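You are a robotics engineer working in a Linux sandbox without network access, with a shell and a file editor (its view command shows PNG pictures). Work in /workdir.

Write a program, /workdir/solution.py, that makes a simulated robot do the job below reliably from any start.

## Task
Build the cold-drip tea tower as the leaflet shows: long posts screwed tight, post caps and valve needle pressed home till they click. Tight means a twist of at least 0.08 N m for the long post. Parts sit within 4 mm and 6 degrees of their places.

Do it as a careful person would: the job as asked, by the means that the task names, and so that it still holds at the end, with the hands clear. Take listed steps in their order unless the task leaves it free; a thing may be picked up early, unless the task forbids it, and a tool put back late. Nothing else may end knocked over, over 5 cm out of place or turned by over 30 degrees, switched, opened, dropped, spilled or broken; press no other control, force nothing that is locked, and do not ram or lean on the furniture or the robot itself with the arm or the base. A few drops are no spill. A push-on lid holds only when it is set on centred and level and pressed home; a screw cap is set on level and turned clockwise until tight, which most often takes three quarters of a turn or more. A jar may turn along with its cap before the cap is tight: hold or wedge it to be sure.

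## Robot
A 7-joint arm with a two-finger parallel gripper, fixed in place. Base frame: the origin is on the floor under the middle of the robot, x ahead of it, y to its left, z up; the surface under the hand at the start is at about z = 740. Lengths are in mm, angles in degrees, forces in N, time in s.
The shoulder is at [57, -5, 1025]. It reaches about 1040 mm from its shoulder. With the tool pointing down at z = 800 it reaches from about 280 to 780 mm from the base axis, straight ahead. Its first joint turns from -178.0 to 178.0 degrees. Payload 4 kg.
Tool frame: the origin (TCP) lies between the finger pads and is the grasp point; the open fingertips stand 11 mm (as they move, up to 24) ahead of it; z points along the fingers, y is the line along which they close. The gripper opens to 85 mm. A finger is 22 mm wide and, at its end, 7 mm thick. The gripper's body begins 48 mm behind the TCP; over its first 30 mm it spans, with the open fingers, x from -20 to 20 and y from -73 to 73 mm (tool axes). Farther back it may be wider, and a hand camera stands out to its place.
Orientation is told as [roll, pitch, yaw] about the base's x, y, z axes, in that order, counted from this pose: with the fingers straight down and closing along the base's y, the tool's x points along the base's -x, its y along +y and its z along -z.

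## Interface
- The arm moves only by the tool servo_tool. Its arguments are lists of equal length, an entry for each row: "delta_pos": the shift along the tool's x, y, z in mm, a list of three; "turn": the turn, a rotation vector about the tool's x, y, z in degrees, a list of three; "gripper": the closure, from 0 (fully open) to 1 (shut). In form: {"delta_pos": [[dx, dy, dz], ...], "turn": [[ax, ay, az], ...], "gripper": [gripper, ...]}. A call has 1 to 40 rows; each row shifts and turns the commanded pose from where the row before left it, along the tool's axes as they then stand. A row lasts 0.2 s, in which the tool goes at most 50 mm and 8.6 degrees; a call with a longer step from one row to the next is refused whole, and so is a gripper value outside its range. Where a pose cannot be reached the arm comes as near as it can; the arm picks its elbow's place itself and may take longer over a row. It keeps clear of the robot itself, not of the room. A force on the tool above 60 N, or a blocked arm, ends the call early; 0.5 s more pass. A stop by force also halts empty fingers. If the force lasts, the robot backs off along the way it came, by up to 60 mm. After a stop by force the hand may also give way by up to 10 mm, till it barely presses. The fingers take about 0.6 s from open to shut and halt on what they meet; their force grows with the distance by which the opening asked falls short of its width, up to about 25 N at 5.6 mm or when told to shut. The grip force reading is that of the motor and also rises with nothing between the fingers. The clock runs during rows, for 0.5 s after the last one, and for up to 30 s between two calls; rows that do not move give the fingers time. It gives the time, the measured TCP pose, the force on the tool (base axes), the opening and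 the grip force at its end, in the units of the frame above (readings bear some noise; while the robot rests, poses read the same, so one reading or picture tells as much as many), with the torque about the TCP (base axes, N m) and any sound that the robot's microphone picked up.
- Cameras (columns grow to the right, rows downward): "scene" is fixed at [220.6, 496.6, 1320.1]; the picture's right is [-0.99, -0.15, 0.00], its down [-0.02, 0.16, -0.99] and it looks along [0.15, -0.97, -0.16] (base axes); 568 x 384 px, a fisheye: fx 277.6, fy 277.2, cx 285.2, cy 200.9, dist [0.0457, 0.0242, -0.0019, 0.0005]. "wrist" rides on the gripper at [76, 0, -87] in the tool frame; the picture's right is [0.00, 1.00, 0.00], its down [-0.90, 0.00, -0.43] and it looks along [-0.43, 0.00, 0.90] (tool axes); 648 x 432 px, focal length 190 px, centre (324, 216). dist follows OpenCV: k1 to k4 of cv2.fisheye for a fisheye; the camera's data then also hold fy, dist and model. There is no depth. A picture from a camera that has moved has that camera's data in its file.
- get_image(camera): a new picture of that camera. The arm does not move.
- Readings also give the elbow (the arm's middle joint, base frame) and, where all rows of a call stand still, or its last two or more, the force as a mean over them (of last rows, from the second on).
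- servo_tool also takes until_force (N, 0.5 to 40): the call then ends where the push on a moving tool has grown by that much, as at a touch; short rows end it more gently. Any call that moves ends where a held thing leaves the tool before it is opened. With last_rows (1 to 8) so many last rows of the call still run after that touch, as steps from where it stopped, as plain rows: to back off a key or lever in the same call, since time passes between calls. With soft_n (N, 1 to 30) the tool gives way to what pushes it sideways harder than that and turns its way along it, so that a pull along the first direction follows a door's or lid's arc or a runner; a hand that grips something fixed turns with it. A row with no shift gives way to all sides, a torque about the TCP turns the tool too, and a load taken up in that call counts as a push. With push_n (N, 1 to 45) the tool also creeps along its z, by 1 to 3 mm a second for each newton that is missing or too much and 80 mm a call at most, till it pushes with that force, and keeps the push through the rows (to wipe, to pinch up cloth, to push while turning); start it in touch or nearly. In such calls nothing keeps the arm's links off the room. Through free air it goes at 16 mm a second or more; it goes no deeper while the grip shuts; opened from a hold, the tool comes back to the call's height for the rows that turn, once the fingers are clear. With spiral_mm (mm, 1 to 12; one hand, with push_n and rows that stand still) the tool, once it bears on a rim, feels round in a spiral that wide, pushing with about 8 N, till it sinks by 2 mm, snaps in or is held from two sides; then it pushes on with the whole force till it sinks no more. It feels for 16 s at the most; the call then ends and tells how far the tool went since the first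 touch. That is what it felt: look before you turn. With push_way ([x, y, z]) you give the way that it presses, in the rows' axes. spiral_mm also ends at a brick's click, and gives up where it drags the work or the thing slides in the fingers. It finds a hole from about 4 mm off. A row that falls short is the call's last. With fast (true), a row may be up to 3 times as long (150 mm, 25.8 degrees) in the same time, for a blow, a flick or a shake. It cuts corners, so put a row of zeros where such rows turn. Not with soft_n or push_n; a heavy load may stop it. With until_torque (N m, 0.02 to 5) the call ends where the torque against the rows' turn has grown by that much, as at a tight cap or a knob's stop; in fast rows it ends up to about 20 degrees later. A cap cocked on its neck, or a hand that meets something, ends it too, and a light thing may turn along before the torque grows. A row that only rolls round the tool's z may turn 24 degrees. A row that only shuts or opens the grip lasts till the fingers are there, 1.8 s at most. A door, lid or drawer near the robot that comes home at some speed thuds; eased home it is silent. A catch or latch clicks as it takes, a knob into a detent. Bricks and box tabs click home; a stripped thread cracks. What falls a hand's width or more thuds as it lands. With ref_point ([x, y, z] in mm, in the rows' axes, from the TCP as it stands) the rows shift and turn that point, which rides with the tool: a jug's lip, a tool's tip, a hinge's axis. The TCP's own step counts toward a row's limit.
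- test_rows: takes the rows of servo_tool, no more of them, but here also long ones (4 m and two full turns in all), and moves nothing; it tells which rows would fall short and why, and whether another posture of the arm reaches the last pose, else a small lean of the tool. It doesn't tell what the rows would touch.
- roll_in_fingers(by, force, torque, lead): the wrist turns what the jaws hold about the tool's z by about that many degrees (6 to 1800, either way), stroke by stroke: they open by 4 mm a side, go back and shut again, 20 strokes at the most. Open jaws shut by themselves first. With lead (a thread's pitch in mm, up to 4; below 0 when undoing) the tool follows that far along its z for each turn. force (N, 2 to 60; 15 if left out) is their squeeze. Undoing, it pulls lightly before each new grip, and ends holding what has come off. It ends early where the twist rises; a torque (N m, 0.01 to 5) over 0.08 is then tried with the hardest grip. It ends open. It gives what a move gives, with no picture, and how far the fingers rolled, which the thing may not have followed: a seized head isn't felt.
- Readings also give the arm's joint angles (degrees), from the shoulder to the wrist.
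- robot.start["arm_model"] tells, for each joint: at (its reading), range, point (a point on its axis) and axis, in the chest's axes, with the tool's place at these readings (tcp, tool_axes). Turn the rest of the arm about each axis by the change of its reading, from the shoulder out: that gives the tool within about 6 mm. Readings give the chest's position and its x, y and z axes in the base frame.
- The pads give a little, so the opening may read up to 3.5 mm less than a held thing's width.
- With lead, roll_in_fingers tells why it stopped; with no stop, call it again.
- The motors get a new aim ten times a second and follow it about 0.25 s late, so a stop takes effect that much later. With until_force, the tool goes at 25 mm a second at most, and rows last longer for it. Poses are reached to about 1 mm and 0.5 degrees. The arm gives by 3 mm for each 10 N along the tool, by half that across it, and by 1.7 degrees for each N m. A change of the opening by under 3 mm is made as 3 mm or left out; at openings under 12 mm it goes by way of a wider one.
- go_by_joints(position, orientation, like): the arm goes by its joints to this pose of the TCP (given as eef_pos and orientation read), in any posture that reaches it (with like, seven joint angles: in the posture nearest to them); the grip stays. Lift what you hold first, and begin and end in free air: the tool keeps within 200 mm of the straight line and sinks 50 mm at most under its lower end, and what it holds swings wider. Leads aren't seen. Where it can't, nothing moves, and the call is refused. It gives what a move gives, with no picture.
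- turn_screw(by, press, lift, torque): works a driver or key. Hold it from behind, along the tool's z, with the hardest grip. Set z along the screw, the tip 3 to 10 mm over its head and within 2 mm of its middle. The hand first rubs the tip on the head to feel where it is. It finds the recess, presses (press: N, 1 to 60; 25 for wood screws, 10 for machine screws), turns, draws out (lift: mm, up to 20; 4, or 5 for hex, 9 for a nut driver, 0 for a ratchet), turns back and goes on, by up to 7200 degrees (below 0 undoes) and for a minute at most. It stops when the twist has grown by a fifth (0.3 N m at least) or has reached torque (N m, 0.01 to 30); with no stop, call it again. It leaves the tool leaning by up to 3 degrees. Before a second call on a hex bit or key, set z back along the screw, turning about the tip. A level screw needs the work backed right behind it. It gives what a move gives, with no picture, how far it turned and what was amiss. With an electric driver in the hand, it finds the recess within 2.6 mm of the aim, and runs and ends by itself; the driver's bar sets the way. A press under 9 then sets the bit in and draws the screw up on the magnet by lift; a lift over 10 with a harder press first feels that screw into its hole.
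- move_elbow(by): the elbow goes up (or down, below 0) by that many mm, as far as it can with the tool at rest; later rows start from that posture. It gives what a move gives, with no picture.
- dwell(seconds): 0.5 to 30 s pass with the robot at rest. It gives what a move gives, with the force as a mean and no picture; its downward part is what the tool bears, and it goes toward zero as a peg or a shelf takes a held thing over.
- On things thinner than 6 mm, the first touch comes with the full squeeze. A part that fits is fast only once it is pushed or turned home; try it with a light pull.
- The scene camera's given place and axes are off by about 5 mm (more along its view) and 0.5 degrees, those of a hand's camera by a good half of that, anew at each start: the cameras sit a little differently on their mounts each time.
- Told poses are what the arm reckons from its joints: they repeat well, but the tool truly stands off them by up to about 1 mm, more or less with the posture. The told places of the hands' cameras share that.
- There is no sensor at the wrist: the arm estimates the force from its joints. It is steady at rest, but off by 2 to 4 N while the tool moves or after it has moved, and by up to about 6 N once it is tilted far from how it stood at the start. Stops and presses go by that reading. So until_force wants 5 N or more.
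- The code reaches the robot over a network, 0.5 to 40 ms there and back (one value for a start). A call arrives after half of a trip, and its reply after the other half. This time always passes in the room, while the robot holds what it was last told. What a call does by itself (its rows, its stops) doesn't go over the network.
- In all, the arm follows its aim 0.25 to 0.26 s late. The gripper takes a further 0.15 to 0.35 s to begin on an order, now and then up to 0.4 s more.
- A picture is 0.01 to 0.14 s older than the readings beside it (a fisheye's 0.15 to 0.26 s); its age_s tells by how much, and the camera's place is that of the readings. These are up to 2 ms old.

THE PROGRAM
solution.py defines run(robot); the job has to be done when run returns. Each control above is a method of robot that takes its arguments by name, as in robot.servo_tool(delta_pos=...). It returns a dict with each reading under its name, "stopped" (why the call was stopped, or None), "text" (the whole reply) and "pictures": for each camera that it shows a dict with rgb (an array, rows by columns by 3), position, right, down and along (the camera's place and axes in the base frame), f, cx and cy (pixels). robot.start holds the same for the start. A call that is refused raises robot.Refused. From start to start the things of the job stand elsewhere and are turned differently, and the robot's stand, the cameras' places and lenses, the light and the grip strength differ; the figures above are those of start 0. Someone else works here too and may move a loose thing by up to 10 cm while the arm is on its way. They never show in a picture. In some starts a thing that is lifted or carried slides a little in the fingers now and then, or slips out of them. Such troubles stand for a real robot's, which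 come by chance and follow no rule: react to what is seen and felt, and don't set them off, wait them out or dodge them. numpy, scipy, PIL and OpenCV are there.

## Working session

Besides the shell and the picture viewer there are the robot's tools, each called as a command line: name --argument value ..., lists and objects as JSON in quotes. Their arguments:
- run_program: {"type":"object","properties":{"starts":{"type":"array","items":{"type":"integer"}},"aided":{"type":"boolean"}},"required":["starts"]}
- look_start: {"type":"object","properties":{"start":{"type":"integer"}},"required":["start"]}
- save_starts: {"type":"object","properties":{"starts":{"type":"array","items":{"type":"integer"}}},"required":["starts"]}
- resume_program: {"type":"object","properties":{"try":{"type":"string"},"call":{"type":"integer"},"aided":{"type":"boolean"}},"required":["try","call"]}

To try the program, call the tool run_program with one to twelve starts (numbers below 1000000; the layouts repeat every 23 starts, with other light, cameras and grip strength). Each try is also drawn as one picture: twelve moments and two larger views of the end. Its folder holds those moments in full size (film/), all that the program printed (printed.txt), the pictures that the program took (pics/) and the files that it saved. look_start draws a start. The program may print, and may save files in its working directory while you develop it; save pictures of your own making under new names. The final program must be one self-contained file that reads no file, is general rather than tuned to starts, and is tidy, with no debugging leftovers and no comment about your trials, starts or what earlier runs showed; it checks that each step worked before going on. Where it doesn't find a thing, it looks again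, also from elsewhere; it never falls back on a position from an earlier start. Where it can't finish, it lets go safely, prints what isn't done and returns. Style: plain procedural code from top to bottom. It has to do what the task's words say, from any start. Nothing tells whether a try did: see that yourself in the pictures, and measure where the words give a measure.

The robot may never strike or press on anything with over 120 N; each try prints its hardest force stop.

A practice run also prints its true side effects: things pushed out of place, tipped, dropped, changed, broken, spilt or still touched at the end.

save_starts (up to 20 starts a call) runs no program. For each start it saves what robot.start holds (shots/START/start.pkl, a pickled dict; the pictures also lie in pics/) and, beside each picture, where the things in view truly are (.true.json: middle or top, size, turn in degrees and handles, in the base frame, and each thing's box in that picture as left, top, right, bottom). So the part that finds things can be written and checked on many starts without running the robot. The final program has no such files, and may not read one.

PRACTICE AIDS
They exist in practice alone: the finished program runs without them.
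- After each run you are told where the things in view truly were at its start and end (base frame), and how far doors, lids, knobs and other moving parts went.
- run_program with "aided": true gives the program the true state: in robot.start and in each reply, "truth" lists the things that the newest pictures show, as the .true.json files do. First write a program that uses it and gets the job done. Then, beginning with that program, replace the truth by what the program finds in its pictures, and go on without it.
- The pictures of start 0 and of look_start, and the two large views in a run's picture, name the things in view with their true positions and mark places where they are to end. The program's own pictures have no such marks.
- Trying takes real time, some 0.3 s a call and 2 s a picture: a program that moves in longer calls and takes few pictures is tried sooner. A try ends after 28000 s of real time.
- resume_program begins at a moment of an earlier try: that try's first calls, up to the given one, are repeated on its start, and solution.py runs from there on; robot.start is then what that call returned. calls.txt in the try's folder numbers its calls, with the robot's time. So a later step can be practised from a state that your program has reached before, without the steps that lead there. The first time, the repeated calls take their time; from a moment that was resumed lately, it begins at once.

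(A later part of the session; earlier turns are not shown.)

```bash
cd /workdir; ls; ls runs | tail -15; wc -l src/*.py; diff -r src_v2 src
```

```text
__pycache__
dev
final_v1.py
final_v2.py
pics
runs
shots
solution.py
src
src_bak_049
src_bak_058
src_bak_062
src_bak_065
src_v2
start0
v
075_start233
076_start233
076_start246
076_start248
076_start250
076_start252
076_start254
076_start258
076_start260
077_start247
077_start249
077_start251
077_start253
077_start255
077_start257
   125 src/a_head.py
   290 src/b_fit.py
   406 src/c_move.py
   328 src/d_find.py
   184 src/d_more.py
   209 src/e_look.py
   144 src/f_plan.py
   352 src/g_work.py
   325 src/h_run.py
  2363 total
diff -r src_v2/c_move.py src/c_move.py
363c363
<     """Goes to the goal by a clear way, and there opens the fingers if asked."""
---
>     """Goes to the goal by a clear way, and there sets the fingers' opening if asked; for a tight place, beforehand."""
365a366,367
>     if opening is not None and opening < state.opening and room(goal[None], riding_points(), obstacles_but())[0] < 3:
>         set_opening(opening)
diff -r src_v2/f_plan.py src/f_plan.py
69a70,71
>     The fingers close about level; after setbacks the hand may roll further round a lying part, as long as
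>     the lower finger gets past it on the way down.
74,76c76,78
<     leans = np.array([180 - lean_of(tool) for tool in tools])
<     possible = (abs(turns) <= 150 - 0.2 * leans) & (leans < MOST_LEAN) & (abs(tools[:, 2, 1]) < 0.3)
<     merit = np.where(possible, 20.0, -np.inf)
---
>     leans, rolls = np.array([180 - lean_of(tool) for tool in tools]), abs(tools[:, 2, 1])
>     possible = (abs(turns) <= 150 - 0.2 * leans) & (leans < MOST_LEAN)
>     merit = np.where(possible & (rolls < np.interp(state.setbacks, [1, 3], [0.3, 0.65])), 20.0, -np.inf)
78a81,84
>     for lift in (5, 10, 15):
>         rolled = np.flatnonzero((merit > 0) & (rolls > 0.3))
>         if len(rolled):
>             merit[rolled[room(pose_of(lift * UP) @ tools[rolled], points, [itself], 1.0) <= margin]] = -np.inf
92c98
<     merit -= 0.025 * abs(turns - LIKED_TURNS[state.setbacks]) + 60 * abs(tools[:, 2, 1])
---
>     merit -= 0.025 * abs(turns - LIKED_TURNS[state.setbacks]) + 60 * rolls
diff -r src_v2/h_run.py src/h_run.py
56,58c56,58
<         for _ in range(5 if tilt else 14):
<             k = merit.argmax()
<             if merit[k] > -np.inf:
---
>         for least in [300] * (5 if tilt else 14) + [570] * 4:  # a hand that leans steeply needs a spot far out
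>             k = np.where(radius > least, merit, -np.inf).argmax()
>             if radius[k] > least and merit[k] > -np.inf:
121,122c121,124
<     """Pushes a lying rod along its axis till the fingers can get round it. Tells whether it did."""
<     if part.name not in RACKED or lean_of(part.pose) < 80:
---
>     """Pushes a part over the table till the fingers can get round it, a rod along its axis. Tells whether it did."""
>     things, body = obstacles_but(part), carried(part.pose, shape_points(part.name))
>     middle, rod = middle_of(part.name, part.pose), part.name in RACKED
>     if lean_of(part.pose) < 80 if rod else body[:, 2].min() > TABLE + 3:
124,125c126
<     things, rod = obstacles_but(part), carried(part.pose, shape_points(part.name))
<     for way, sense in itertools.product(range(40, 200, 30), (0, 180)):
---
>     for way, sense in itertools.product(range(40, 200, 30), range(0, 360, 180 if rod else 15)):
128,131c129,130
<         on_table = state.area[0] + 30 < (rod + shifts[-1])[:, 0].min()
<         if not on_table or min(distance_to(thing, rod + shifts[:, None]).min() for thing in things) < -4:
<             continue
<         if not plan_carry(part.name, goal, goal, 20, things):
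---
>         on_table = state.area[0] + 30 < (body + shifts[-1])[:, 0].min()
>         if not on_table or min(distance_to(thing, body + shifts[:, None]).min() for thing in things) < -4:
132a132,133
>         along, across, _ = ((body - middle) @ axes).T
>         behind, pushes = along[abs(across) < 25].min() - 20, []
134c135
<             x, y, _ = middle_of(part.name, part.pose) + axes @ [-height_of(part.name) / 2 - 20, aside, 0]
---
>             x, y, _ = middle + axes @ [behind, aside, 0]
139,147c140,151
<             reached = arm.spare.min() > 0 and abs(arm.joints[:, 6]).max() < 150
<             if reached and room(tools, hand_points(0), things).min() > 1.5:
<                 note('PUSH', AX(part.pose), way, sense, tilt, aside, turn)
<                 travel(shifted(start, 110 * UP), 0)
<                 if not feel_to(start, 9, 4.0):
<                     feel_to(shifted(start, shifts[-1]), 9, 3.0)
<                 move_by(-4 * axes[:, 0] + 110 * UP, 10.0)
<                 forget(part)
<                 return True
---
>             if arm.spare.min() > 0 and abs(arm.joints[:, 6]).max() < 150:
>                 pushes.append(tools)
>         start = next((tools[0] for tools in pushes if room(tools[:3], hand_points(0), [part]).min() > 1.5
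>                       and room(tools, hand_points(0), things).min() > 1.5), None)
>         if start is not None and plan_carry(part.name, goal, goal, 20, things):
>             note('PUSH', AX(part.pose), way, sense, arm_terms(start))
>             travel(shifted(start, 110 * UP), 0)
>             if not feel_to(start, 9, 4.0):
>                 feel_to(shifted(start, shifts[-1]), 9, 3.0)
>             move_by(-4 * axes[:, 0] + 110 * UP, 10.0)
>             forget(part)
>             return True
```

```bash
cd /workdir; ls runs/077_start257; cat runs/077_start257/log.txt | cut -c1-220 | head -150
```

```text
calls.txt
ck_00.pkl
ck_01.pkl
ck_02.pkl
ck_03.pkl
ck_04.pkl
ck_05.pkl
ck_06.pkl
ck_07.pkl
ck_08.pkl
ck_09.pkl
ck_10.pkl
ck_11.pkl
ck_12.pkl
ck_13.pkl
drops.pkl
film
film.png
log.txt
moves.txt
pics
printed.txt
solution.py
truth.pkl
[2]   elbow [ -72.76 -207.12   93.83] [ -2.78 -44.16   2.94] [-136.3, -42.3, -88.8, 83.1, -42.6, 95.8, -137.4] [-168.6, -18.5, -159.3, 84.2, -6.6, 78.4, -170.3]
[42] mount [ 0.    2.32  1.03  0.35 -0.01  0.34  0.05]
[42] mount [-4.51  2.58  1.47  0.36 -0.01  0.3  -0.37] area (np.float64(274.0), np.float64(982.0), np.float64(-586.0), 700) base [487.77  11.89 740.    -0.     0.   -17.1 ]
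[42] parts [('leaf glass', 0.59)] {}
[42] STEP 0 long post
[42]   way [590.7  449.97 746.     0.     0.  ] merit 12.72 open 34 tilt 10.0 terms [ 40.38 694.32 871.54 -35.38  -5.79  -8.15]
[45]   hover [-0.25 -0.31  0.  ]
[48]   close [ 0.22  0.21 -0.  ] 0.82 off [ 0.21 -0.06 -0.04  0.47 -0.08 -0.06]
[49]   width 16.0
[49]   in hand [ 0.91 -0.    0.12  0.    0.   -0.  ]
[52]   held [-0.37  0.04 -0.1   0.3  -0.18  0.  ] 0.84 free [-0.45  0.04 -0.02  0.34 -0.2   0.  ] 0.84
[54]   held [-0.12  0.08  0.05 -0.08 -0.1  -0.  ] 0.77 free [-0.27  0.09  0.25 -0.09 -0.09 -0.  ] 0.77
[54]   tower [-0.06  0.01  0.27  0.15 -0.   -0.05] 0.84
[57]     at 14 [-0.04 -0.18  0.07 -0.16 -0.05  0.28]
[60]     short 3.47 [-0.57 -0.19] [-0.1, -2.6, 0.9] [0.58, -0.18, -0.15]
[66]   hover [-0.54  0.17  0.  ]
[69]   close [-0.04  0.15  0.  ] 0.76 off [ 0.33  0.42  0.26  0.04  0.04 -0.3 ]
[70]   width 16.0
[70]   in hand [ 0.06 -0.    0.6  -0.    0.1  -0.  ]
[71]   roll [506.7, 75.1, 888.9] None ['chest position: [0.0, 0.0, 1024.8]', 'chest axes: [[1.0, 0.0, 0.0], [0.0, 1.0, 0.0], [0.0, 0.0, 1.0]]', 'fingers rolled: 930.0', 'strokes: 6']
[72]     STOP the twist at the wrist rose to the torque asked for
[72]   roll [506.6, 74.8, 888.6] the twist at the wrist rose to the torque asked for ['chest axes: [[1.0, 0.0, 0.0], [0.0, 1.0, 0.0], [0.0, 0.0, 1.0]]', 'fingers rolled: 143.0', 'strokes: 3', 'stopped: the twist at the w
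[75]   tower [ 0.16 -0.2   0.08  0.06  0.    0.33] 0.94
[75]   seated [0.64 0.19] 0.86 off seat [0.27 0.59]
[75] STEP 1 long post
[75]   way [491.5  438.43 746.    -0.     0.  ] merit 19.24 open 34 tilt 0.0 terms [ 45.46 615.16 870.   -30.46  -0.     0.  ]
[78]   hover [-0.08 -0.26  0.  ]
[81]   close [ 0.27  0.27 -0.  ] 0.91 off [-0.42  0.32  0.09  0.27  0.06 -0.05]
[82]   width 15.7
[82]   in hand [ 0.29 -0.   -0.    0.    0.1  -0.  ]
[85]   held [-0.37  0.01 -0.22  0.2  -0.2   0.  ] 0.89 free [-0.    0.02 -0.81  0.23 -0.45  0.  ] 0.89
[87]   held [-0.03  0.06 -0.01  0.02 -0.02 -0.  ] 0.81 free [-0.03  0.07  0.    0.03 -0.04 -0.  ] 0.84
[87]   tower [-0.24  0.7  -0.2  -0.09 -0.02 -0.08] 0.85
[90]     at 14 [ 0.01  0.02 -0.27 -0.18  0.03 -0.2 ]
[93]     short 3.63 [-0.28 -0.26] [-0.5, -2.3, 0.9] [0.4, -0.15, -0.11]
[94]   roll [423.2, -2.7, 888.2] None ['chest position: [0.0, 0.0, 1024.8]', 'chest axes: [[1.0, 0.0, 0.0], [0.0, 1.0, 0.0], [0.0, 0.0, 1.0]]', 'fingers rolled: 950.0', 'strokes: 6']
[95]     STOP the twist at the wrist rose to the torque asked for
[95]   roll [423.1, -2.6, 888.2] the twist at the wrist rose to the torque asked for ['chest axes: [[1.0, 0.0, 0.0], [0.0, 1.0, 0.0], [0.0, 0.0, 1.0]]', 'fingers rolled: 120.0', 'strokes: 3', 'stopped: the twist at the w
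[97]   elbow [ -11.74 -115.59   20.77] [ -3.15 -56.73   4.74] [40.5, 25.4, 56.1, 116.2, -27.1, 52.2, -89.0] [24.3, 20.1, 32.5, 115.7, -14.7, 48.0, -102.6]
[99]   tower [-0.25 -0.47  0.71 -0.07  0.06  0.13] 0.87
[99]   seated [0.02 0.48] 0.84 off seat [0.24 1.09]
[99] STEP 2 long post
[99]   way [541.07 444.23 746.    -0.     0.  ] merit 19.94 open 34 tilt 0.0 terms [ 42.72 654.81 870.     2.28  -0.    -0.  ]
[102]   hover [ 0.3  -0.26 -0.  ]
[105]   close [-0.28 -0.21 -0.  ] 0.85 off [-0.86 -0.54  0.53  0.14 -0.2  -0.33]
[107]   width 15.7
[107]   in hand [-0.19  0.    0.3   0.   -0.2  -0.  ]
[110]   held [-0.21  0.14 -0.14  0.08 -0.09 -0.  ] 0.93 free [-0.04  0.13 -0.46  0.08 -0.25  0.  ] 0.93
[112]   held [ 0.07  0.02  0.02  0.03  0.06 -0.  ] 0.84 free [ 0.02  0.02  0.22  0.05  0.28 -0.  ] 0.8
[112]   tower [ 0.46  0.21  0.32 -0.05 -0.08 -0.  ] 0.81
[115]     at 14 [ 0.41 -0.04 -0.09 -0.09 -0.27  0.27]
[118]     short 3.21 [ 0.11 -0.64] [-1.0, -3.3, -0.8] [0.55, -0.08, -0.17]
[119]   roll [532.9, -36.0, 889.5] None ['chest position: [0.0, 0.0, 1024.8]', 'chest axes: [[1.0, 0.0, 0.0], [0.0, 1.0, 0.0], [0.0, 0.0, 1.0]]', 'fingers rolled: 930.0', 'strokes: 6']
[120]     STOP the twist at the wrist rose to the torque asked for
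[120]   roll [532.8, -36.5, 889.3] the twist at the wrist rose to the torque asked for ['chest axes: [[1.0, 0.0, 0.0], [0.0, 1.0, 0.0], [0.0, 0.0, 1.0]]', 'fingers rolled: 143.0', 'strokes: 3', 'stopped: the twist at the
[123]   tower [ 0.18 -0.49  0.37 -0.13  0.   -0.12] 0.91
[123]   seated [0.3  0.16] 0.86 off seat [0.22 0.74]
[123] STEP 3 carafe
[123] PUSH [ 553.87 -178.9   740.      0.     -0.  ] 40 45 [-26.03 493.9  770.07 -49.39  26.57  22.78]
[130] PUSHED from carafe [ 554. -179.  779.] 0
[134]   elbow [-57.57 -93.9   22.5 ] [-28.22 -52.03   6.35] [3.3, 33.9, 47.5, 90.3, -26.4, 67.8, -111.3] [-8.2, 29.8, 27.7, 89.8, -14.9, 64.3, -121.4]
[142]   elbow [ 16.16 117.89  26.62] [10.57 55.93  6.28] [-41.6, 35.8, -45.3, 88.3, 26.9, 67.0, 112.0] [-28.2, 30.3, -21.9, 88.8, 12.2, 63.2, 124.4]
[151]   elbow [ -58.15 -115.64   35.42] [-21.79 -50.8    6.1 ] [6.9, 42.4, 50.0, 86.1, -34.0, 67.4, -107.4] [-7.2, 36.6, 23.6, 85.5, -15.8, 61.1, -121.9]
[152]   guess carafe [ 580. -167.  779.] 0 0.99
[152] found again [('carafe', array([ 580., -167.,  779.]), 0, 82, 0.86)]
[152]   way [ 580.11 -167.03  740.      0.      0.  ] merit 11.28 open 66 tilt 0.0 terms [-17.8  546.27 825.67  -0.25  -0.    -0.  ]
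[155]   hover [-0.06  0.1   0.  ]
[158]   close [-0.22  0.23  0.  ] 0.56 off [ 0.01  0.94 -0.18  0.22 -0.01  0.21]
[159]   width 48.0
[159]   in hand [-0.19 -0.   -0.27  0.    0.1  -0.  ]
[162]     SOUND heard: thud
[162]     STOP FORCED: the held thing left the tool
[163] PRINT Trouble: the carafe slipped out of the fingers
[165]   elbow [ -0.76 119.97  27.15] [ 3.46 49.87  4.14] [-37.3, 32.8, -49.8, 84.9, 25.5, 73.9, 113.1] [-21.0, 26.1, -21.1, 85.5, 9.6, 69.9, 126.7]
[173]   elbow [ -51.15 -108.68   26.32] [-20.37 -51.65   5.22] [13.1, 33.6, 51.6, 92.6, -28.0, 67.5, -109.2] [-1.3, 28.4, 27.1, 91.9, -14.0, 63.0, -121.9]
[182]   elbow [  3.88 124.77  30.05] [ 5.8  51.18  5.31] [-37.0, 36.4, -47.8, 86.9, 27.9, 69.3, 111.6] [-21.2, 29.7, -19.7, 87.6, 10.5, 64.6, 126.2]
[183]   guess carafe [ 559. -108.  779.] 0 0.98
[183] found again [('carafe', array([ 559., -108.,  779.]), 0, -174, 0.93)]
[183]   way [ 558.72 -107.61  740.     -0.     -0.  ] merit 11.28 open 66 tilt 0.0 terms [-12.18 510.2  825.67 -18.53   0.    -0.  ]
[186]   hover [-0.34  0.26  0.  ]
[189]   close [-0.06 -0.17  0.  ] 0.59 off [-0.37  0.64 -0.28 -0.15 -0.23 -0.09]
[191]   width 48.0
[191]   in hand [ 0.28 -0.    0.03 -0.   -0.2  -0.  ]
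[195]   held [-0.27  0.07 -0.09  0.02  0.12 -0.  ] 0.56 free [-0.27  0.07 -0.1   0.01  0.17 -0.  ] 0.55
[195]   tower [-0.17  0.27  0.17 -0.   -0.05  0.14] 0.85
[198]     at 8 [-0.22 -0.2   0.29 -0.08 -0.04 -0.05]
[200]     short 0.19 [ 0.04 -0.15] [-1.6, -1.5, 1.7] [0.31, -0.22, -0.09]
[204]   tower [ 0.31 -0.    0.12  0.03 -0.06  0.  ] 0.8
[204]   seated [0.32 0.1 ] 0.52 off seat [ 0.05 -0.05]
[204] STEP 4 funnel
[204] PUSH [ 789.85 -273.68  740.     -0.      0.  ] 40 45 [-17.32 799.42 770.07 -42.41 -23.61 -25.84]
[212] PUSHED from funnel [ 790. -274.  748.] 0
[231]   guess funnel [ 767. -292.  748.] 0 0.82
[231] found again [('funnel', array([ 768., -292.,  748.]), 0, 121, 0.81)]
[231]   way [ 767.87 -292.49  740.     -0.      0.  ] merit 7.84 open 72 tilt 20.0 terms [-22.34 764.12 766.05 140.4  -12.75 -15.41]
[234]   hover [-0.06  0.42 -0.  ]
[237]   close [0.   0.14 0.  ] 0.93 off [-0.59 -0.17 -0.5   0.01 -0.35 -0.05]
[238]   width 54.1
[238]   in hand [-0.18  0.   -0.45  0.   -0.3  -0.  ]
[243]   held [-0.3   0.15 -0.35 -0.02 -0.29  0.  ] 0.61 free [-0.87  0.15  0.01 -0.02 -0.87  0.  ] 0.64
[243]   tower [ 0.16  0.07 -0.11 -0.12 -0.17 -0.03] 0.69
[243]   bearer [0.02 0.38] 0.41 [0.09 0.35] 0.43 
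[246]     at 10 [-0.38 -0.09  0.33  0.26 -0.11  0.17]
[248]     short 0.73 [-0.11 -0.42] [-0.5, -3.4, -0.1] [0.59, -0.13, 0.04]
[252]   tower [-0.2   0.05 -0.12 -0.1  -0.18 -0.02] 0.74
[252]   bearer [0.25 0.12] 0.39 [ 2.3  -1.12] 0.33 
[252]   seated [-0.02  0.59] 0.83 off seat [-0.18 -0.  ]
[252] STEP 5 ring
[254]   tower [-0.32  0.11  0.54 -0.12 -0.17 -0.  ] 0.79
[254]   tower [ 0.04 -0.04  0.48 -0.04 -0.   -0.01] 0.84
[254]   way [600.46 242.73 740.    -0.     0.  ] merit 19.46 open 72 tilt 0.0 terms [ 19.62 609.3  763.03  21.66  -0.     0.  ]
[257]   hover [-0.03 -0.17  0.  ]
[260]   close [0.15 0.17 0.  ] 0.91 off [-0.1   0.31 -1.25  0.11  0.13 -0.04]
[262]   width 53.1
[262]   in hand [ 0.6  -0.    0.27  0.    0.1  -0.  ]
[266]   held [-0.42  0.06 -0.17  0.16 -0.07 -0.25] 0.91 free [-0.51  0.09 -0.18  0.17 -0.06 -0.15] 0.94
[269]     at 31 [ 0.56 -0.36 -0.11  0.33  0.18 -0.24]
[272]     short 0.21 [ 0.05 -0.5 ] [-1.1, 0.0, -0.9] [0.01, -0.07, -0.06]
[276]   tower [ 0.23  0.06  0.57 -0.09 -0.08  0.03] 0.74
[276]   tower [-0.01  0.    0.48 -0.01  0.03  0.01] 0.65
[276]   seated [0.36 0.54] 0.87 off seat [ 0.18 -0.02]
[276] STEP 6 leaf glass
[276] PUSH [ 563.11 -307.95  763.61  -54.     18.1 ] 40 105 [-26.59 537.93 770.02  23.06  -7.83  18.4 ]
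[281] PUSHED from leaf glass [ 529. -297.  768.] 84
[290]   elbow [-88.66 -93.08  38.39] [-28.36 -35.25   3.84] [-9.5, 43.7, 53.0, 76.2, -34.4, 76.6, -109.3] [-25.0, 37.1, 21.2, 75.4, -13.3, 69.9, -124.8]
[299]   guess leaf glass [ 512. -365.  768.] 84 0.72
[299] found again [('leaf glass', array([ 512., -365.,  768.]), 84, 173, 0.71)]
[302]   tower [ 0.4  -0.06 -0.   -0.05  0.07  0.19] 0.81
[302] ROLL leaf glass 0.34
[302]   way [ 547.62 -369.25  763.61  -56.52    6.96] merit -9.86 open 77.4 tilt 45.0 terms [-41.42 548.44 780.31  25.16  34.93 -24.09]
[308]   hover [-0.49 -0.73  0.  ]
[312]   elbow [143.94  76.04  52.39] [42.03 20.92  3.24] [-90.2, 55.6, -43.6, 102.8, -18.0, 21.6, 64.8] [-71.0, 46.6, -11.7, 103.5, -62.4, 37.4, 100.5]
[315]   close [0.12 0.69 0.  ] 0.46 off [ 0.85  0.26 -0.29 -0.07  0.04 -0.04]
[316]   width 58.9
[316]   in hand [ 0.74 -0.    0.4  -0.   -0.24 -0.  ]
[324]   held [-2.1   0.45  0.51 -0.22 -0.26  0.  ] 0.61 free [-3.21  0.34  0.76 -0.26 -0.18  0.  ] 0.69
[324]     SLID
[331]   held [-0.43 -0.2   0.01  0.09 -0.24  0.  ] 0.66 free [-0.63 -0.13  0.05  0.11 -0.29  0.  ] 0.67
[334]     at 48 [-0.29 -0.14 -0.2   0.22  0.14  0.13]
[335]     short 44.5 [-0.19  0.41] [-2.6, -1.7, -2.8] [0.53, -0.05, -0.33]
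[338]   held [-0.12  0.01 -0.06 -0.01  0.35 -0.  ] 0.67 free [-0.32  0.04  0.05  0.03  0.55 -0.  ] 0.68
[341]     at 48 [ 0.8  -0.49  0.03 -0.15 -0.13  0.06]
[342]     short 44.73 [ 0.78 -0.44] [-2.9, -1.4, 0.8] [0.09, -0.32, -0.25]
[345]   held [-0.04 -0.01  0.03 -0.01  0.11 -0.  ] 0.66 free [-0.23  0.05  0.08  0.01  0.13 -0.  ] 0.65
[348]     at 48 [-0.49 -0.03  0.01  0.08  0.25 -0.13]
[349]     short 44.9 [0.45 0.45] [-2.1, -1.2, 0.2] [0.27, -0.25, -0.14]
[352]   held [-0.31  0.16  0.12  0.01  0.12 -0.  ] 0.69 free [-0.56  0.21  0.17  0.02  0.11 -0.  ] 0.67
[355]     at 48 [-0.39 -0.02  0.18  0.09 -0.   -0.14]
[357]     short 43.63 [-0.72  1.58] [-2.9, -0.9, 0.0] [0.28, 0.08, 0.03]
[360]   held [ 0.33 -0.    0.35 -0.17  0.58  0.  ] 0.53 free [ 0.32 -0.24 -0.27 -0.02  2.92  0.  ] 0.61
```

```bash
cd /workdir; cat runs/077_start257/log.txt | cut -c1-200 | sed -n 150,330p
```

```text
[360]   held [ 0.33 -0.    0.35 -0.17  0.58  0.  ] 0.53 free [ 0.32 -0.24 -0.27 -0.02  2.92  0.  ] 0.61
[360]     SLID
[366]   held [ 0.46  0.53  0.17 -0.07  0.02 -0.  ] 0.54 free [ 0.93 -0.18 -0.12 -0.01  0.47  0.  ] 0.45
[369]     at 48 [ 0.38 -0.14  0.02 -0.15 -0.02  0.03]
[370]     short 44.22 [0.82 0.55] [-1.6, -1.4, -1.0] [0.23, -0.3, -0.04]
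[373]   held [ 0.6   0.04 -0.15 -0.16  0.61  0.  ] 0.56 free [ 0.67  0.   -0.22 -0.26  1.33  0.  ] 0.55
[377]     at 48 [ 0.48  0.34  0.57  0.2  -0.25  0.12]
[378]     short 44.56 [0.49 0.22] [-2.3, -4.5, -1.1] [0.47, -0.26, 0.05]
[380] PRINT Trouble: the leaf glass does not go into its seat
[381]   held [ 0.5  -0.02 -0.03 -0.09  0.51 -0.  ] 0.49 free [-0.05  0.14 -0.19  0.02  2.14 -0.  ] 0.51
[390]   held [ 0.12  0.08  0.32 -0.    0.72  0.  ] 0.46 free [ 0.12  0.09  0.62  0.01  0.99 -0.  ] 0.46
[394]     at 6.0 [ 0.19  0.09  0.72 -0.07 -0.09  0.08]
[396]     short -2.31 [ 0.35 -0.12] [-4.6, -1.7, 1.1] [0.39, -0.59, -0.09]
[402]   elbow [ -30.81 -106.45   23.73] [-11.66 -51.87   5.73] [18.9, 33.9, 47.8, 90.0, -14.4, 63.4, 59.1] [5.8, 29.5, 25.5, 89.4, -0.6, 61.9, 46.8]
[405]   tower [ 0.34 -0.51  0.23 -0.03  0.07  0.02] 0.78
[405] ROLL leaf glass 0.34
[405]   way [ 547.6  -369.41  763.61  -56.48    7.32] merit -9.86 open 77.4 tilt 45.0 terms [-41.4  548.24 780.31  24.76  34.77 -24.33]
[411]   hover [-0.25 -4.32  0.  ]
[416]   close [0.12 0.21 0.  ] 0.44 off [ 0.06  0.08 -0.18  0.42 -0.1   0.11]
[417]   width 58.9
[417]   in hand [ 0.18  0.    0.22  0.   -0.03  0.  ]
[426]   held [-0.37 -0.04 -0.1   0.22  0.08 -0.  ] 0.45 free [-4.04  0.32  0.22  0.16 -0.26  0.  ] 0.64
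[426]     SLID
[433]   held [-0.59 -0.29  0.08  0.16 -0.07  0.  ] 0.7 free [-1.04 -0.13  0.22  0.2   0.01  0.  ] 0.69
[436]     at 48 [ 0.06  0.63 -0.07  0.05  0.24 -0.06]
[437]     short 44.7 [ 0.2  -0.25] [-1.5, -2.0, -0.1] [0.24, -0.15, -0.24]
[440]   held [-0.14 -0.02  0.04  0.08  0.11  0.  ] 0.66 free [-0.29  0.05  0.09  0.12  0.17 -0.  ] 0.67
[443]     at 48 [ 0.11 -0.43  0.46 -0.1   0.07 -0.06]
[444]     short 44.39 [-0.75  0.39] [-2.2, -0.8, -0.1] [0.23, -0.24, -0.15]
[447]   held [-0.22  0.11 -0.11  0.05  0.56 -0.  ] 0.64 free [-0.39  0.13 -0.02  0.11  0.81 -0.  ] 0.67
[450]     at 48 [-0.88  0.68  0.09  0.32  0.22 -0.05]
[451]     short 44.86 [-0.74  0.6 ] [-3.6, -2.3, -0.9] [0.34, -0.35, -0.36]
[454]   held [ 0.02 -0.06  0.05 -0.01  0.18  0.  ] 0.66 free [-0.05 -0.05  0.06 -0.02  0.19  0.  ] 0.66
[457]     at 48 [-0.31  0.14  0.    0.07  0.1  -0.05]
[458]     short 43.12 [-0.4  1.1] [-1.0, 0.7, -0.5] [0.07, -0.09, -0.06]
[461]   held [ 0.04 -0.02  0.03  0.04  0.15  0.  ] 0.68 free [ 0.04 -0.01  0.02  0.05  0.15 -0.  ] 0.68
[464]     at 48 [ 0.2  -0.42 -0.28 -0.19 -0.17 -0.02]
[465]     short 44.52 [ 0.37 -0.18] [-1.6, -1.7, 0.0] [0.22, -0.1, -0.11]
[468]   held [ 0.11 -0.07 -0.09 -0.   -0.01  0.  ] 0.66 free [ 0.09 -0.03 -0.09  0.   -0.03  0.  ] 0.66
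[471]     at 48 [-0.36 -0.29  1.16 -0.23  0.37  0.08]
[472]     short 44.76 [-0.37 -0.24] [-1.8, -1.9, -1.3] [0.35, -0.27, -0.11]
[474] PRINT Trouble: the leaf glass does not go into its seat
[475]   held [ 0.25 -0.07 -0.05 -0.01  0.1   0.  ] 0.66 free [ 0.27 -0.07 -0.07 -0.05  0.05  0.  ] 0.66
[482]   elbow [42.69 25.66  4.42] [42.8  25.69  4.38] [-67.4, 44.2, -12.5, 111.2, -81.7, 23.7, 127.1] [-67.4, 44.2, -12.4, 111.2, -81.7, 23.7, 127.0]
[483]   held [ 0.3   0.25 -0.25  0.01  0.11 -0.  ] 0.44 free [ 0.3   0.25  3.07  0.   -0.38 -0.  ] 0.52
[483]     SLID
[485]   elbow [40.94 25.15  3.92] [40.96 25.02  3.8 ] [-67.2, 43.9, -12.1, 111.0, -80.7, 24.0, 125.8] [-67.2, 43.9, -12.1, 111.0, -80.7, 24.0, 125.8]
[488]     at 6.0 [ 0.52  0.1   0.26  0.13 -0.32 -0.43]
[490]     short -6.24 [ 0.02 -0.69] [-2.3, -0.7, 0.7] [0.36, -0.28, -0.06]
[493]   elbow [48.5  29.3   5.69] [36.66 22.38  3.66] [-68.6, 46.2, -13.8, 111.8, -87.3, 22.6, 133.5] [-66.0, 45.7, -10.0, 111.9, -88.5, 25.2, 133.7]
[501]   tower [-0.2   0.09  0.21 -0.08  0.04 -0.2 ] 0.83
[501] ROLL leaf glass 0.34
[501]   way [ 547.5  -374.22  763.61  -56.56    6.68] merit -9.02 open 77.4 tilt 45.0 terms [-41.85 551.88 780.31  25.86  35.23 -23.66]
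[509]   hover [-0.12 -5.54  0.  ]
[514]   close [-0.09 -0.17  0.  ] 0.46 off [ 0.71 -0.18 -0.12  0.14  0.13  0.07]
[515]   width 58.2
[515]   in hand [ 0.05 -0.   -0.   -0.    0.26  0.  ]
[525]   held [-1.11  0.31  0.29 -0.04 -0.75  0.  ] 0.51 free [-3.34 -0.1   0.87  0.09 -0.39  0.  ] 0.61
[525]     SLID
[527]   held [-0.14  0.1   0.04 -0.01  0.15 -0.  ] 0.65 free [-0.23  0.11  0.07 -0.02  0.19 -0.  ] 0.65
[530]     at 48 [ 0.23 -0.59  0.84 -0.11  0.01  0.04]
[531]     short 44.32 [ 0.74 -0.72] [-3.4, -3.2, -0.6] [0.17, -0.5, 0.23]
[534]   held [-0.17 -0.03 -0.05  0.03  0.28  0.  ] 0.65 free [-0.26 -0.03 -0.03  0.04  0.34  0.  ] 0.64
[537]     at 48 [ 0.23  0.46 -0.07  0.19 -0.25 -0.43]
[538]     short 44.73 [0.73 0.17] [-3.8, -2.2, 0.5] [0.34, -0.49, 0.28]
[541]   held [-0.07 -0.06 -0.04  0.01  0.22  0.  ] 0.62 free [-0.17 -0.07 -0.    0.02  0.3   0.  ] 0.61
[544]     at 48 [-0.97  0.44 -0.07  0.3   0.29  0.32]
[545]     short 44.62 [-0.37  0.34] [-3.5, -2.3, -0.6] [0.21, -0.44, 0.32]
[548]   held [ 0.03  0.01  0.03  0.02  0.19 -0.  ] 0.62 free [-0.    0.01  0.05  0.03  0.25 -0.  ] 0.62
[551]     at 48 [-0.72 -0.8  -0.14 -0.28  0.04  0.17]
[552]     short 44.88 [-0.04 -0.67] [-3.3, -2.0, -1.7] [0.01, -0.54, 0.12]
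[555]   held [ 0.05  0.08  0.04 -0.01  0.19 -0.  ] 0.64 free [ 0.05  0.07  0.04 -0.01  0.22 -0.  ] 0.64
[558]     at 48 [ 0.23 -0.82 -0.66 -0.08 -0.08  0.09]
[561]     short 0.0 [ 1.09 -0.92] [-3.5, -1.7, 0.2] [0.28, -0.66, 0.24]
[562]   centred [-2.33  2.49 -0.  ] [ 0.21 -0.  ] [-2.6, -3.5, 0.5]
[566]   tower [-1.    1.5   0.43 -0.28 -0.02 -0.29] 0.75
[566]   seated [-1.54  2.66] 0.76 off seat [-0.75  1.16]
[566] STEP 7 filter
[566] PUSH [ 323.3  -375.05  740.      0.     -0.  ] 40 0 [-55.   414.74 770.02 -68.56 -18.62  -7.31]
[572]   elbow [-80.34 -93.52  24.98] [-36.46 -46.52   6.16] [-0.3, 31.0, 50.8, 114.6, -5.0, 38.2, -60.6] [-15.6, 25.8, 27.9, 114.1, 14.7, 39.1, -80.1]
[577] PUSHED from filter [ 323. -375.  777.] 0
[594]   guess filter [ 331. -382.  777.] 0 0.79
[594] found again [('filter', array([ 331., -382.,  777.]), 0, -174, 0.86)]
[594]   way [ 330.98 -381.95  740.     -0.     -0.  ] merit 19.96 open 26 tilt 0.0 terms [-54.65 468.32 824.     1.75   0.    -0.  ]
[597]   hover [-0.3   0.06 -0.  ]
[600]   close [-0.06  0.43 -0.  ] 0.94 off [ 0.23  0.86 -0.08  0.24  0.16  0.08]
[601]   width 8.0
[601]   in hand [-0.29  0.   -0.4   0.    0.3   0.  ]
[605]   held [ 0.21  0.02 -0.02 -0.08  0.03  0.  ] 0.82 free [ 0.64 -0.01 -0.57 -0.12 -0.06  0.  ] 0.84
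[605]   tower [ 0.05 -0.21  0.54 -0.09 -0.25 -0.15] 0.71
[605]   bearer [-0.17  0.1 ] 0.69 [-0.18  0.02] 0.69 
[608]     at 60 [ 0.14 -0.65 -0.18  0.01  0.27  0.09]
[611]     short 0.22 [-0.21 -0.24] [-0.4, -1.3, 1.1] [0.27, -0.11, 0.0]
[612]   centred [ 1.13 -1.02 -0.  ] [ 0.38 -0.36] [0.4, -0.9, -0.7]
[616]   tower [ 0.18 -0.19 -0.14  0.04 -0.14  0.22] 0.75
[616]   bearer [0.26 0.01] 0.79 [0.31 0.03] 0.77 
[616]   seated [0.44 0.17] 0.8 off seat [ 0.55 -0.55]
[616] STEP 8 spreader
[616] PUSH [ 447.84 -295.92  740.      0.     -0.  ] 40 0 [-35.12 442.88 767.5   67.04   0.     0.  ]
[621] PUSHED from spreader [ 448. -296.  749.] 0
[638]   guess spreader [ 465. -323.  749.] 0 0.92
[638] found again [('spreader', array([ 465., -322.,  749.]), 0, -143, 0.89)]
[640]   tower [ 0.06 -0.27  0.09  0.09 -0.08 -0.02] 0.76
[640]   bearer [0.06 0.01] 0.8 [0.04 0.01] 0.81 
[640]   way [ 465.48 -322.45  740.     -0.     -0.  ] merit 19.97 open 75 tilt 0.0 terms [-38.49 518.06 768.68  -0.79   0.    -0.  ]
[643]   hover [-0.1   0.42  0.  ]
[646]   close [-0.11 -0.12 -0.  ] 0.95 off [ 0.55 -0.41  0.58  0.05 -0.18  0.21]
[647]   width 57.0
[647]   in hand [ 0.47 -0.    0.42 -0.   -0.1   0.  ]
[651]   held [-0.35  0.07 -0.01 -0.02 -0.2  -0.  ] 0.9 free [-0.56  0.1   0.37 -0.04 -0.8  -0.  ] 0.92
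[654]     at 10 [ 0.02 -0.11 -0.79  0.08  0.   -0.22]
[656]     short -0.29 [ 0.12 -0.11] [-2.1, -2.5, 0.6] [0.33, -0.42, 0.01]
[657]   centred [ 0.49 -1.16  0.  ] [ 0.19 -0.26] [-2.6, -1.8, 0.4]
[661]   tower [-0.15 -0.1   0.42  0.21 -0.06  0.01] 0.68
[661]   bearer [ 0.41 -0.5 ] 0.8 [-0.84 -1.82] 0.93 FAR
[661]   seated [ 0.13 -0.64] 0.95 off seat [1.54 0.26]
[661] STEP 9 short post
[661]   way [546.74 396.65 746.    -0.    -0.  ] merit 19.77 open 34 tilt 0.0 terms [ 39.18 627.89 806.5   -9.18  -0.    -0.  ]
[664]   hover [-0.16 -0.22 -0.  ]
[667]   close [ 0.02 -0.2  -0.  ] 0.92 off [-0.51 -0.24 -0.14 -0.07  0.34  0.08]
[668]   width 16.0
[668]   in hand [-0.44  0.    0.   -0.    0.3   0.  ]
[671]   held [-0.1   0.05 -0.03 -0.02 -0.03 -0.  ] 0.89 free [-0.12  0.04 -0.04 -0.03 -0.05 -0.  ] 0.9
[672]     SOUND heard: thud
[672]     STOP FORCED: the held thing left the tool
[673] PRINT Trouble: the short post slipped out of the fingers
[682]   elbow [-104.08  108.89   51.56] [-31.34  40.25   4.86] [6.9, 45.7, -56.1, 77.8, 37.8, 75.8, 106.7] [24.8, 35.4, -18.2, 78.8, 11.3, 67.3, 126.3]
[691]   elbow [  48.4  -103.6    30.03] [ 23.41 -42.59   5.09] [53.3, 46.4, 45.9, 74.1, -33.3, 72.6, -111.4] [41.5, 41.8, 21.2, 73.5, -15.4, 67.3, -123.7]
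[692]   guess short post [555. 331. 786.] 0 0.81
[692] found again [('short post', array([555., 331., 786.]), 0, -18, 0.89)]
[692]   way [555.4  330.85 740.     0.    -0.  ] merit 18.89 open 34 tilt 0.0 terms [ 33.74 595.72 800.5   44.22   0.     0.  ]
[695]   hover [-0.12 -0.06  0.  ]
[698]   close [ 0.11 -0.38  0.  ] 0.79 off [-0.6  -0.25 -0.63  0.02 -0.02  0.12]
[700]   width 15.7
[700]   in hand [ 0.04 -0.   -0.3  -0.   -0.1   0.  ]
[703]   held [-0.07  0.1  -0.05  0.1  -0.04  0.  ] 0.79 free [ 0.05  0.09 -0.24  0.12 -0.13  0.  ] 0.79
[705]   held [ 0.04 -0.01 -0.02  0.    0.04  0.  ] 0.79 free [ 0.09 -0.02 -0.07 -0.    0.06 -0.  ] 0.79
[705]   tower [-0.01  0.2   0.07 -0.05 -0.23 -0.09] 0.83
[708]     at 16 [-0.29 -0.68  0.08 -0.32  0.15 -0.34]
[711]     short -0.02 [-0.29 -0.68] [-1.6, -2.3, -0.5] [0.27, -0.1, -0.09]
[715]   tower [-0.14  0.12  0.26  0.04 -0.19  0.  ] 0.85
[715]   seated [0.39 0.37] 0.87 off seat [ 0.25 -0.42]
[715] STEP 10 short post
[715]   way [497.07 390.9  746.    -0.    -0.  ] merit 19.83 open 34 tilt 0.0 terms [ 41.81 586.37 806.5   -6.81  -0.    -0.  ]
[718]   hover [ 0.29 -0.25 -0.  ]
[721]   close [-0.56 -0.17  0.  ] 0.9 off [ 0.58 -0.16  0.24 -0.07 -0.04 -0.24]
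[722]   width 16.0
[722]   in hand [ 0.44 -0.   -0.    0.    0.2  -0.  ]
[725]   held [-0.2   0.14 -0.04  0.2  -0.16  0.  ] 0.92 free [-0.15  0.11 -0.19  0.25 -0.32  0.  ] 0.91
[727]   held [-0.06 -0.11 -0.01  0.08 -0.02 -0.  ] 0.69 free [-0.1  -0.12  0.01  0.11 -0.06  0.  ] 0.7
[727]   tower [ 0.24  0.09  0.15  0.11  0.06 -0.04] 0.66
[730]     at 16 [ 0.07 -0.37  0.25 -0.12  0.08  0.1 ]
[733]     short 0.45 [ 0.08 -0.76] [-2.2, -4.8, 0.9] [0.25, -0.19, 0.14]
[737]   tower [-0.1   0.09  0.14  0.11  0.09 -0.  ] 0.67
[737]   seated [0.01 0.11] 0.87 off seat [ 0.19 -0.75]
[737] STEP 11 short post
[737]   way [596.21 402.44 746.     0.    -0.  ] merit 19.95 open 34 tilt 0.0 terms [ 36.89 670.43 806.5   -1.89   0.    -0.  ]
[740]   hover [ 0.05 -0.52 -0.  ]
[743]   close [0.01 0.03 0.  ] 0.87 off [-0.2  -0.06  0.54 -0.33 -0.12  0.31]
[744]   width 16.0
[744]   in hand [ 0.16  0.    0.5  -0.   -0.1   0.  ]
[747]   held [-0.27 -0.03 -0.03 -0.16 -0.16 -0.  ] 0.89 free [-0.29 -0.01 -0.09 -0.22 -0.31 -0.  ] 0.89
[749]   held [-0.09 -0.01  0.   -0.01 -0.02  0.  ] 0.73 free [-0.21 -0.    0.16 -0.01  0.06  0.  ] 0.73
[749]   tower [-0.16 -0.61  0.59 -0.19 -0.28 -0.08] 0.89
[752]     at 16 [ 0.32 -0.37  0.92  0.02 -0.22  0.09]
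[755]     short 0.42 [ 0.42 -0.17] [-0.2, -2.5, 1.3] [0.36, -0.03, 0.04]
[759]   tower [ 0.37  0.35  0.07 -0.21 -0.33 -0.1 ] 0.8
[759]   seated [ 0.34 -0.08] 0.74 off seat [ 0.47 -0.51]
[759] STEP 12 ring
[759] PUSH [398.77 242.65 740.    -0.    -0.  ] 40 60 [ 44.6  488.14 767.5  -55.33   0.     0.  ]
[764] PUSHED from ring [399. 243. 748.] 0
[773]   elbow [-90.57  77.78  21.48] [-43.01  41.33   5.03] [2.5, 24.8, -55.3, 108.5, 23.9, 58.7, 110.2] [18.8, 18.4, -31.2, 108.9, 11.5, 55.5, 123.0]
[782]   elbow [ 40.49 -91.08  15.54] [ 25.61 -54.18   5.42] [61.0, 26.6, 45.5, 117.4, -26.0, 46.4, -107.3] [50.2, 23.6, 29.9, 117.1, -16.7, 43.4, -117.2]
[783]   guess ring [395. 214. 748.] 0 0.93
[783] found again [('ring', array([395., 214., 748.]), 0, 106, 0.94)]
[785]   tower [-0.14 -0.44  0.16  0.13 -0.06  0.3 ] 0.81
[785]   tower [ 0.11 -0.15  0.29  0.12 -0.03  0.01] 0.82
[785]   way [394.67 214.46 740.    -0.     0.  ] merit 18.0 open 72 tilt 0.0 terms [ 31.37 447.3  763.03  79.92  -0.     0.  ]
[788]   hover [-0.07 -0.34  0.  ]
[795]   close [0.01 0.26 0.  ] 0.72 off [-0.28  0.29  0.31 -0.29  0.1   0.03]
[796]   width 53.1
```

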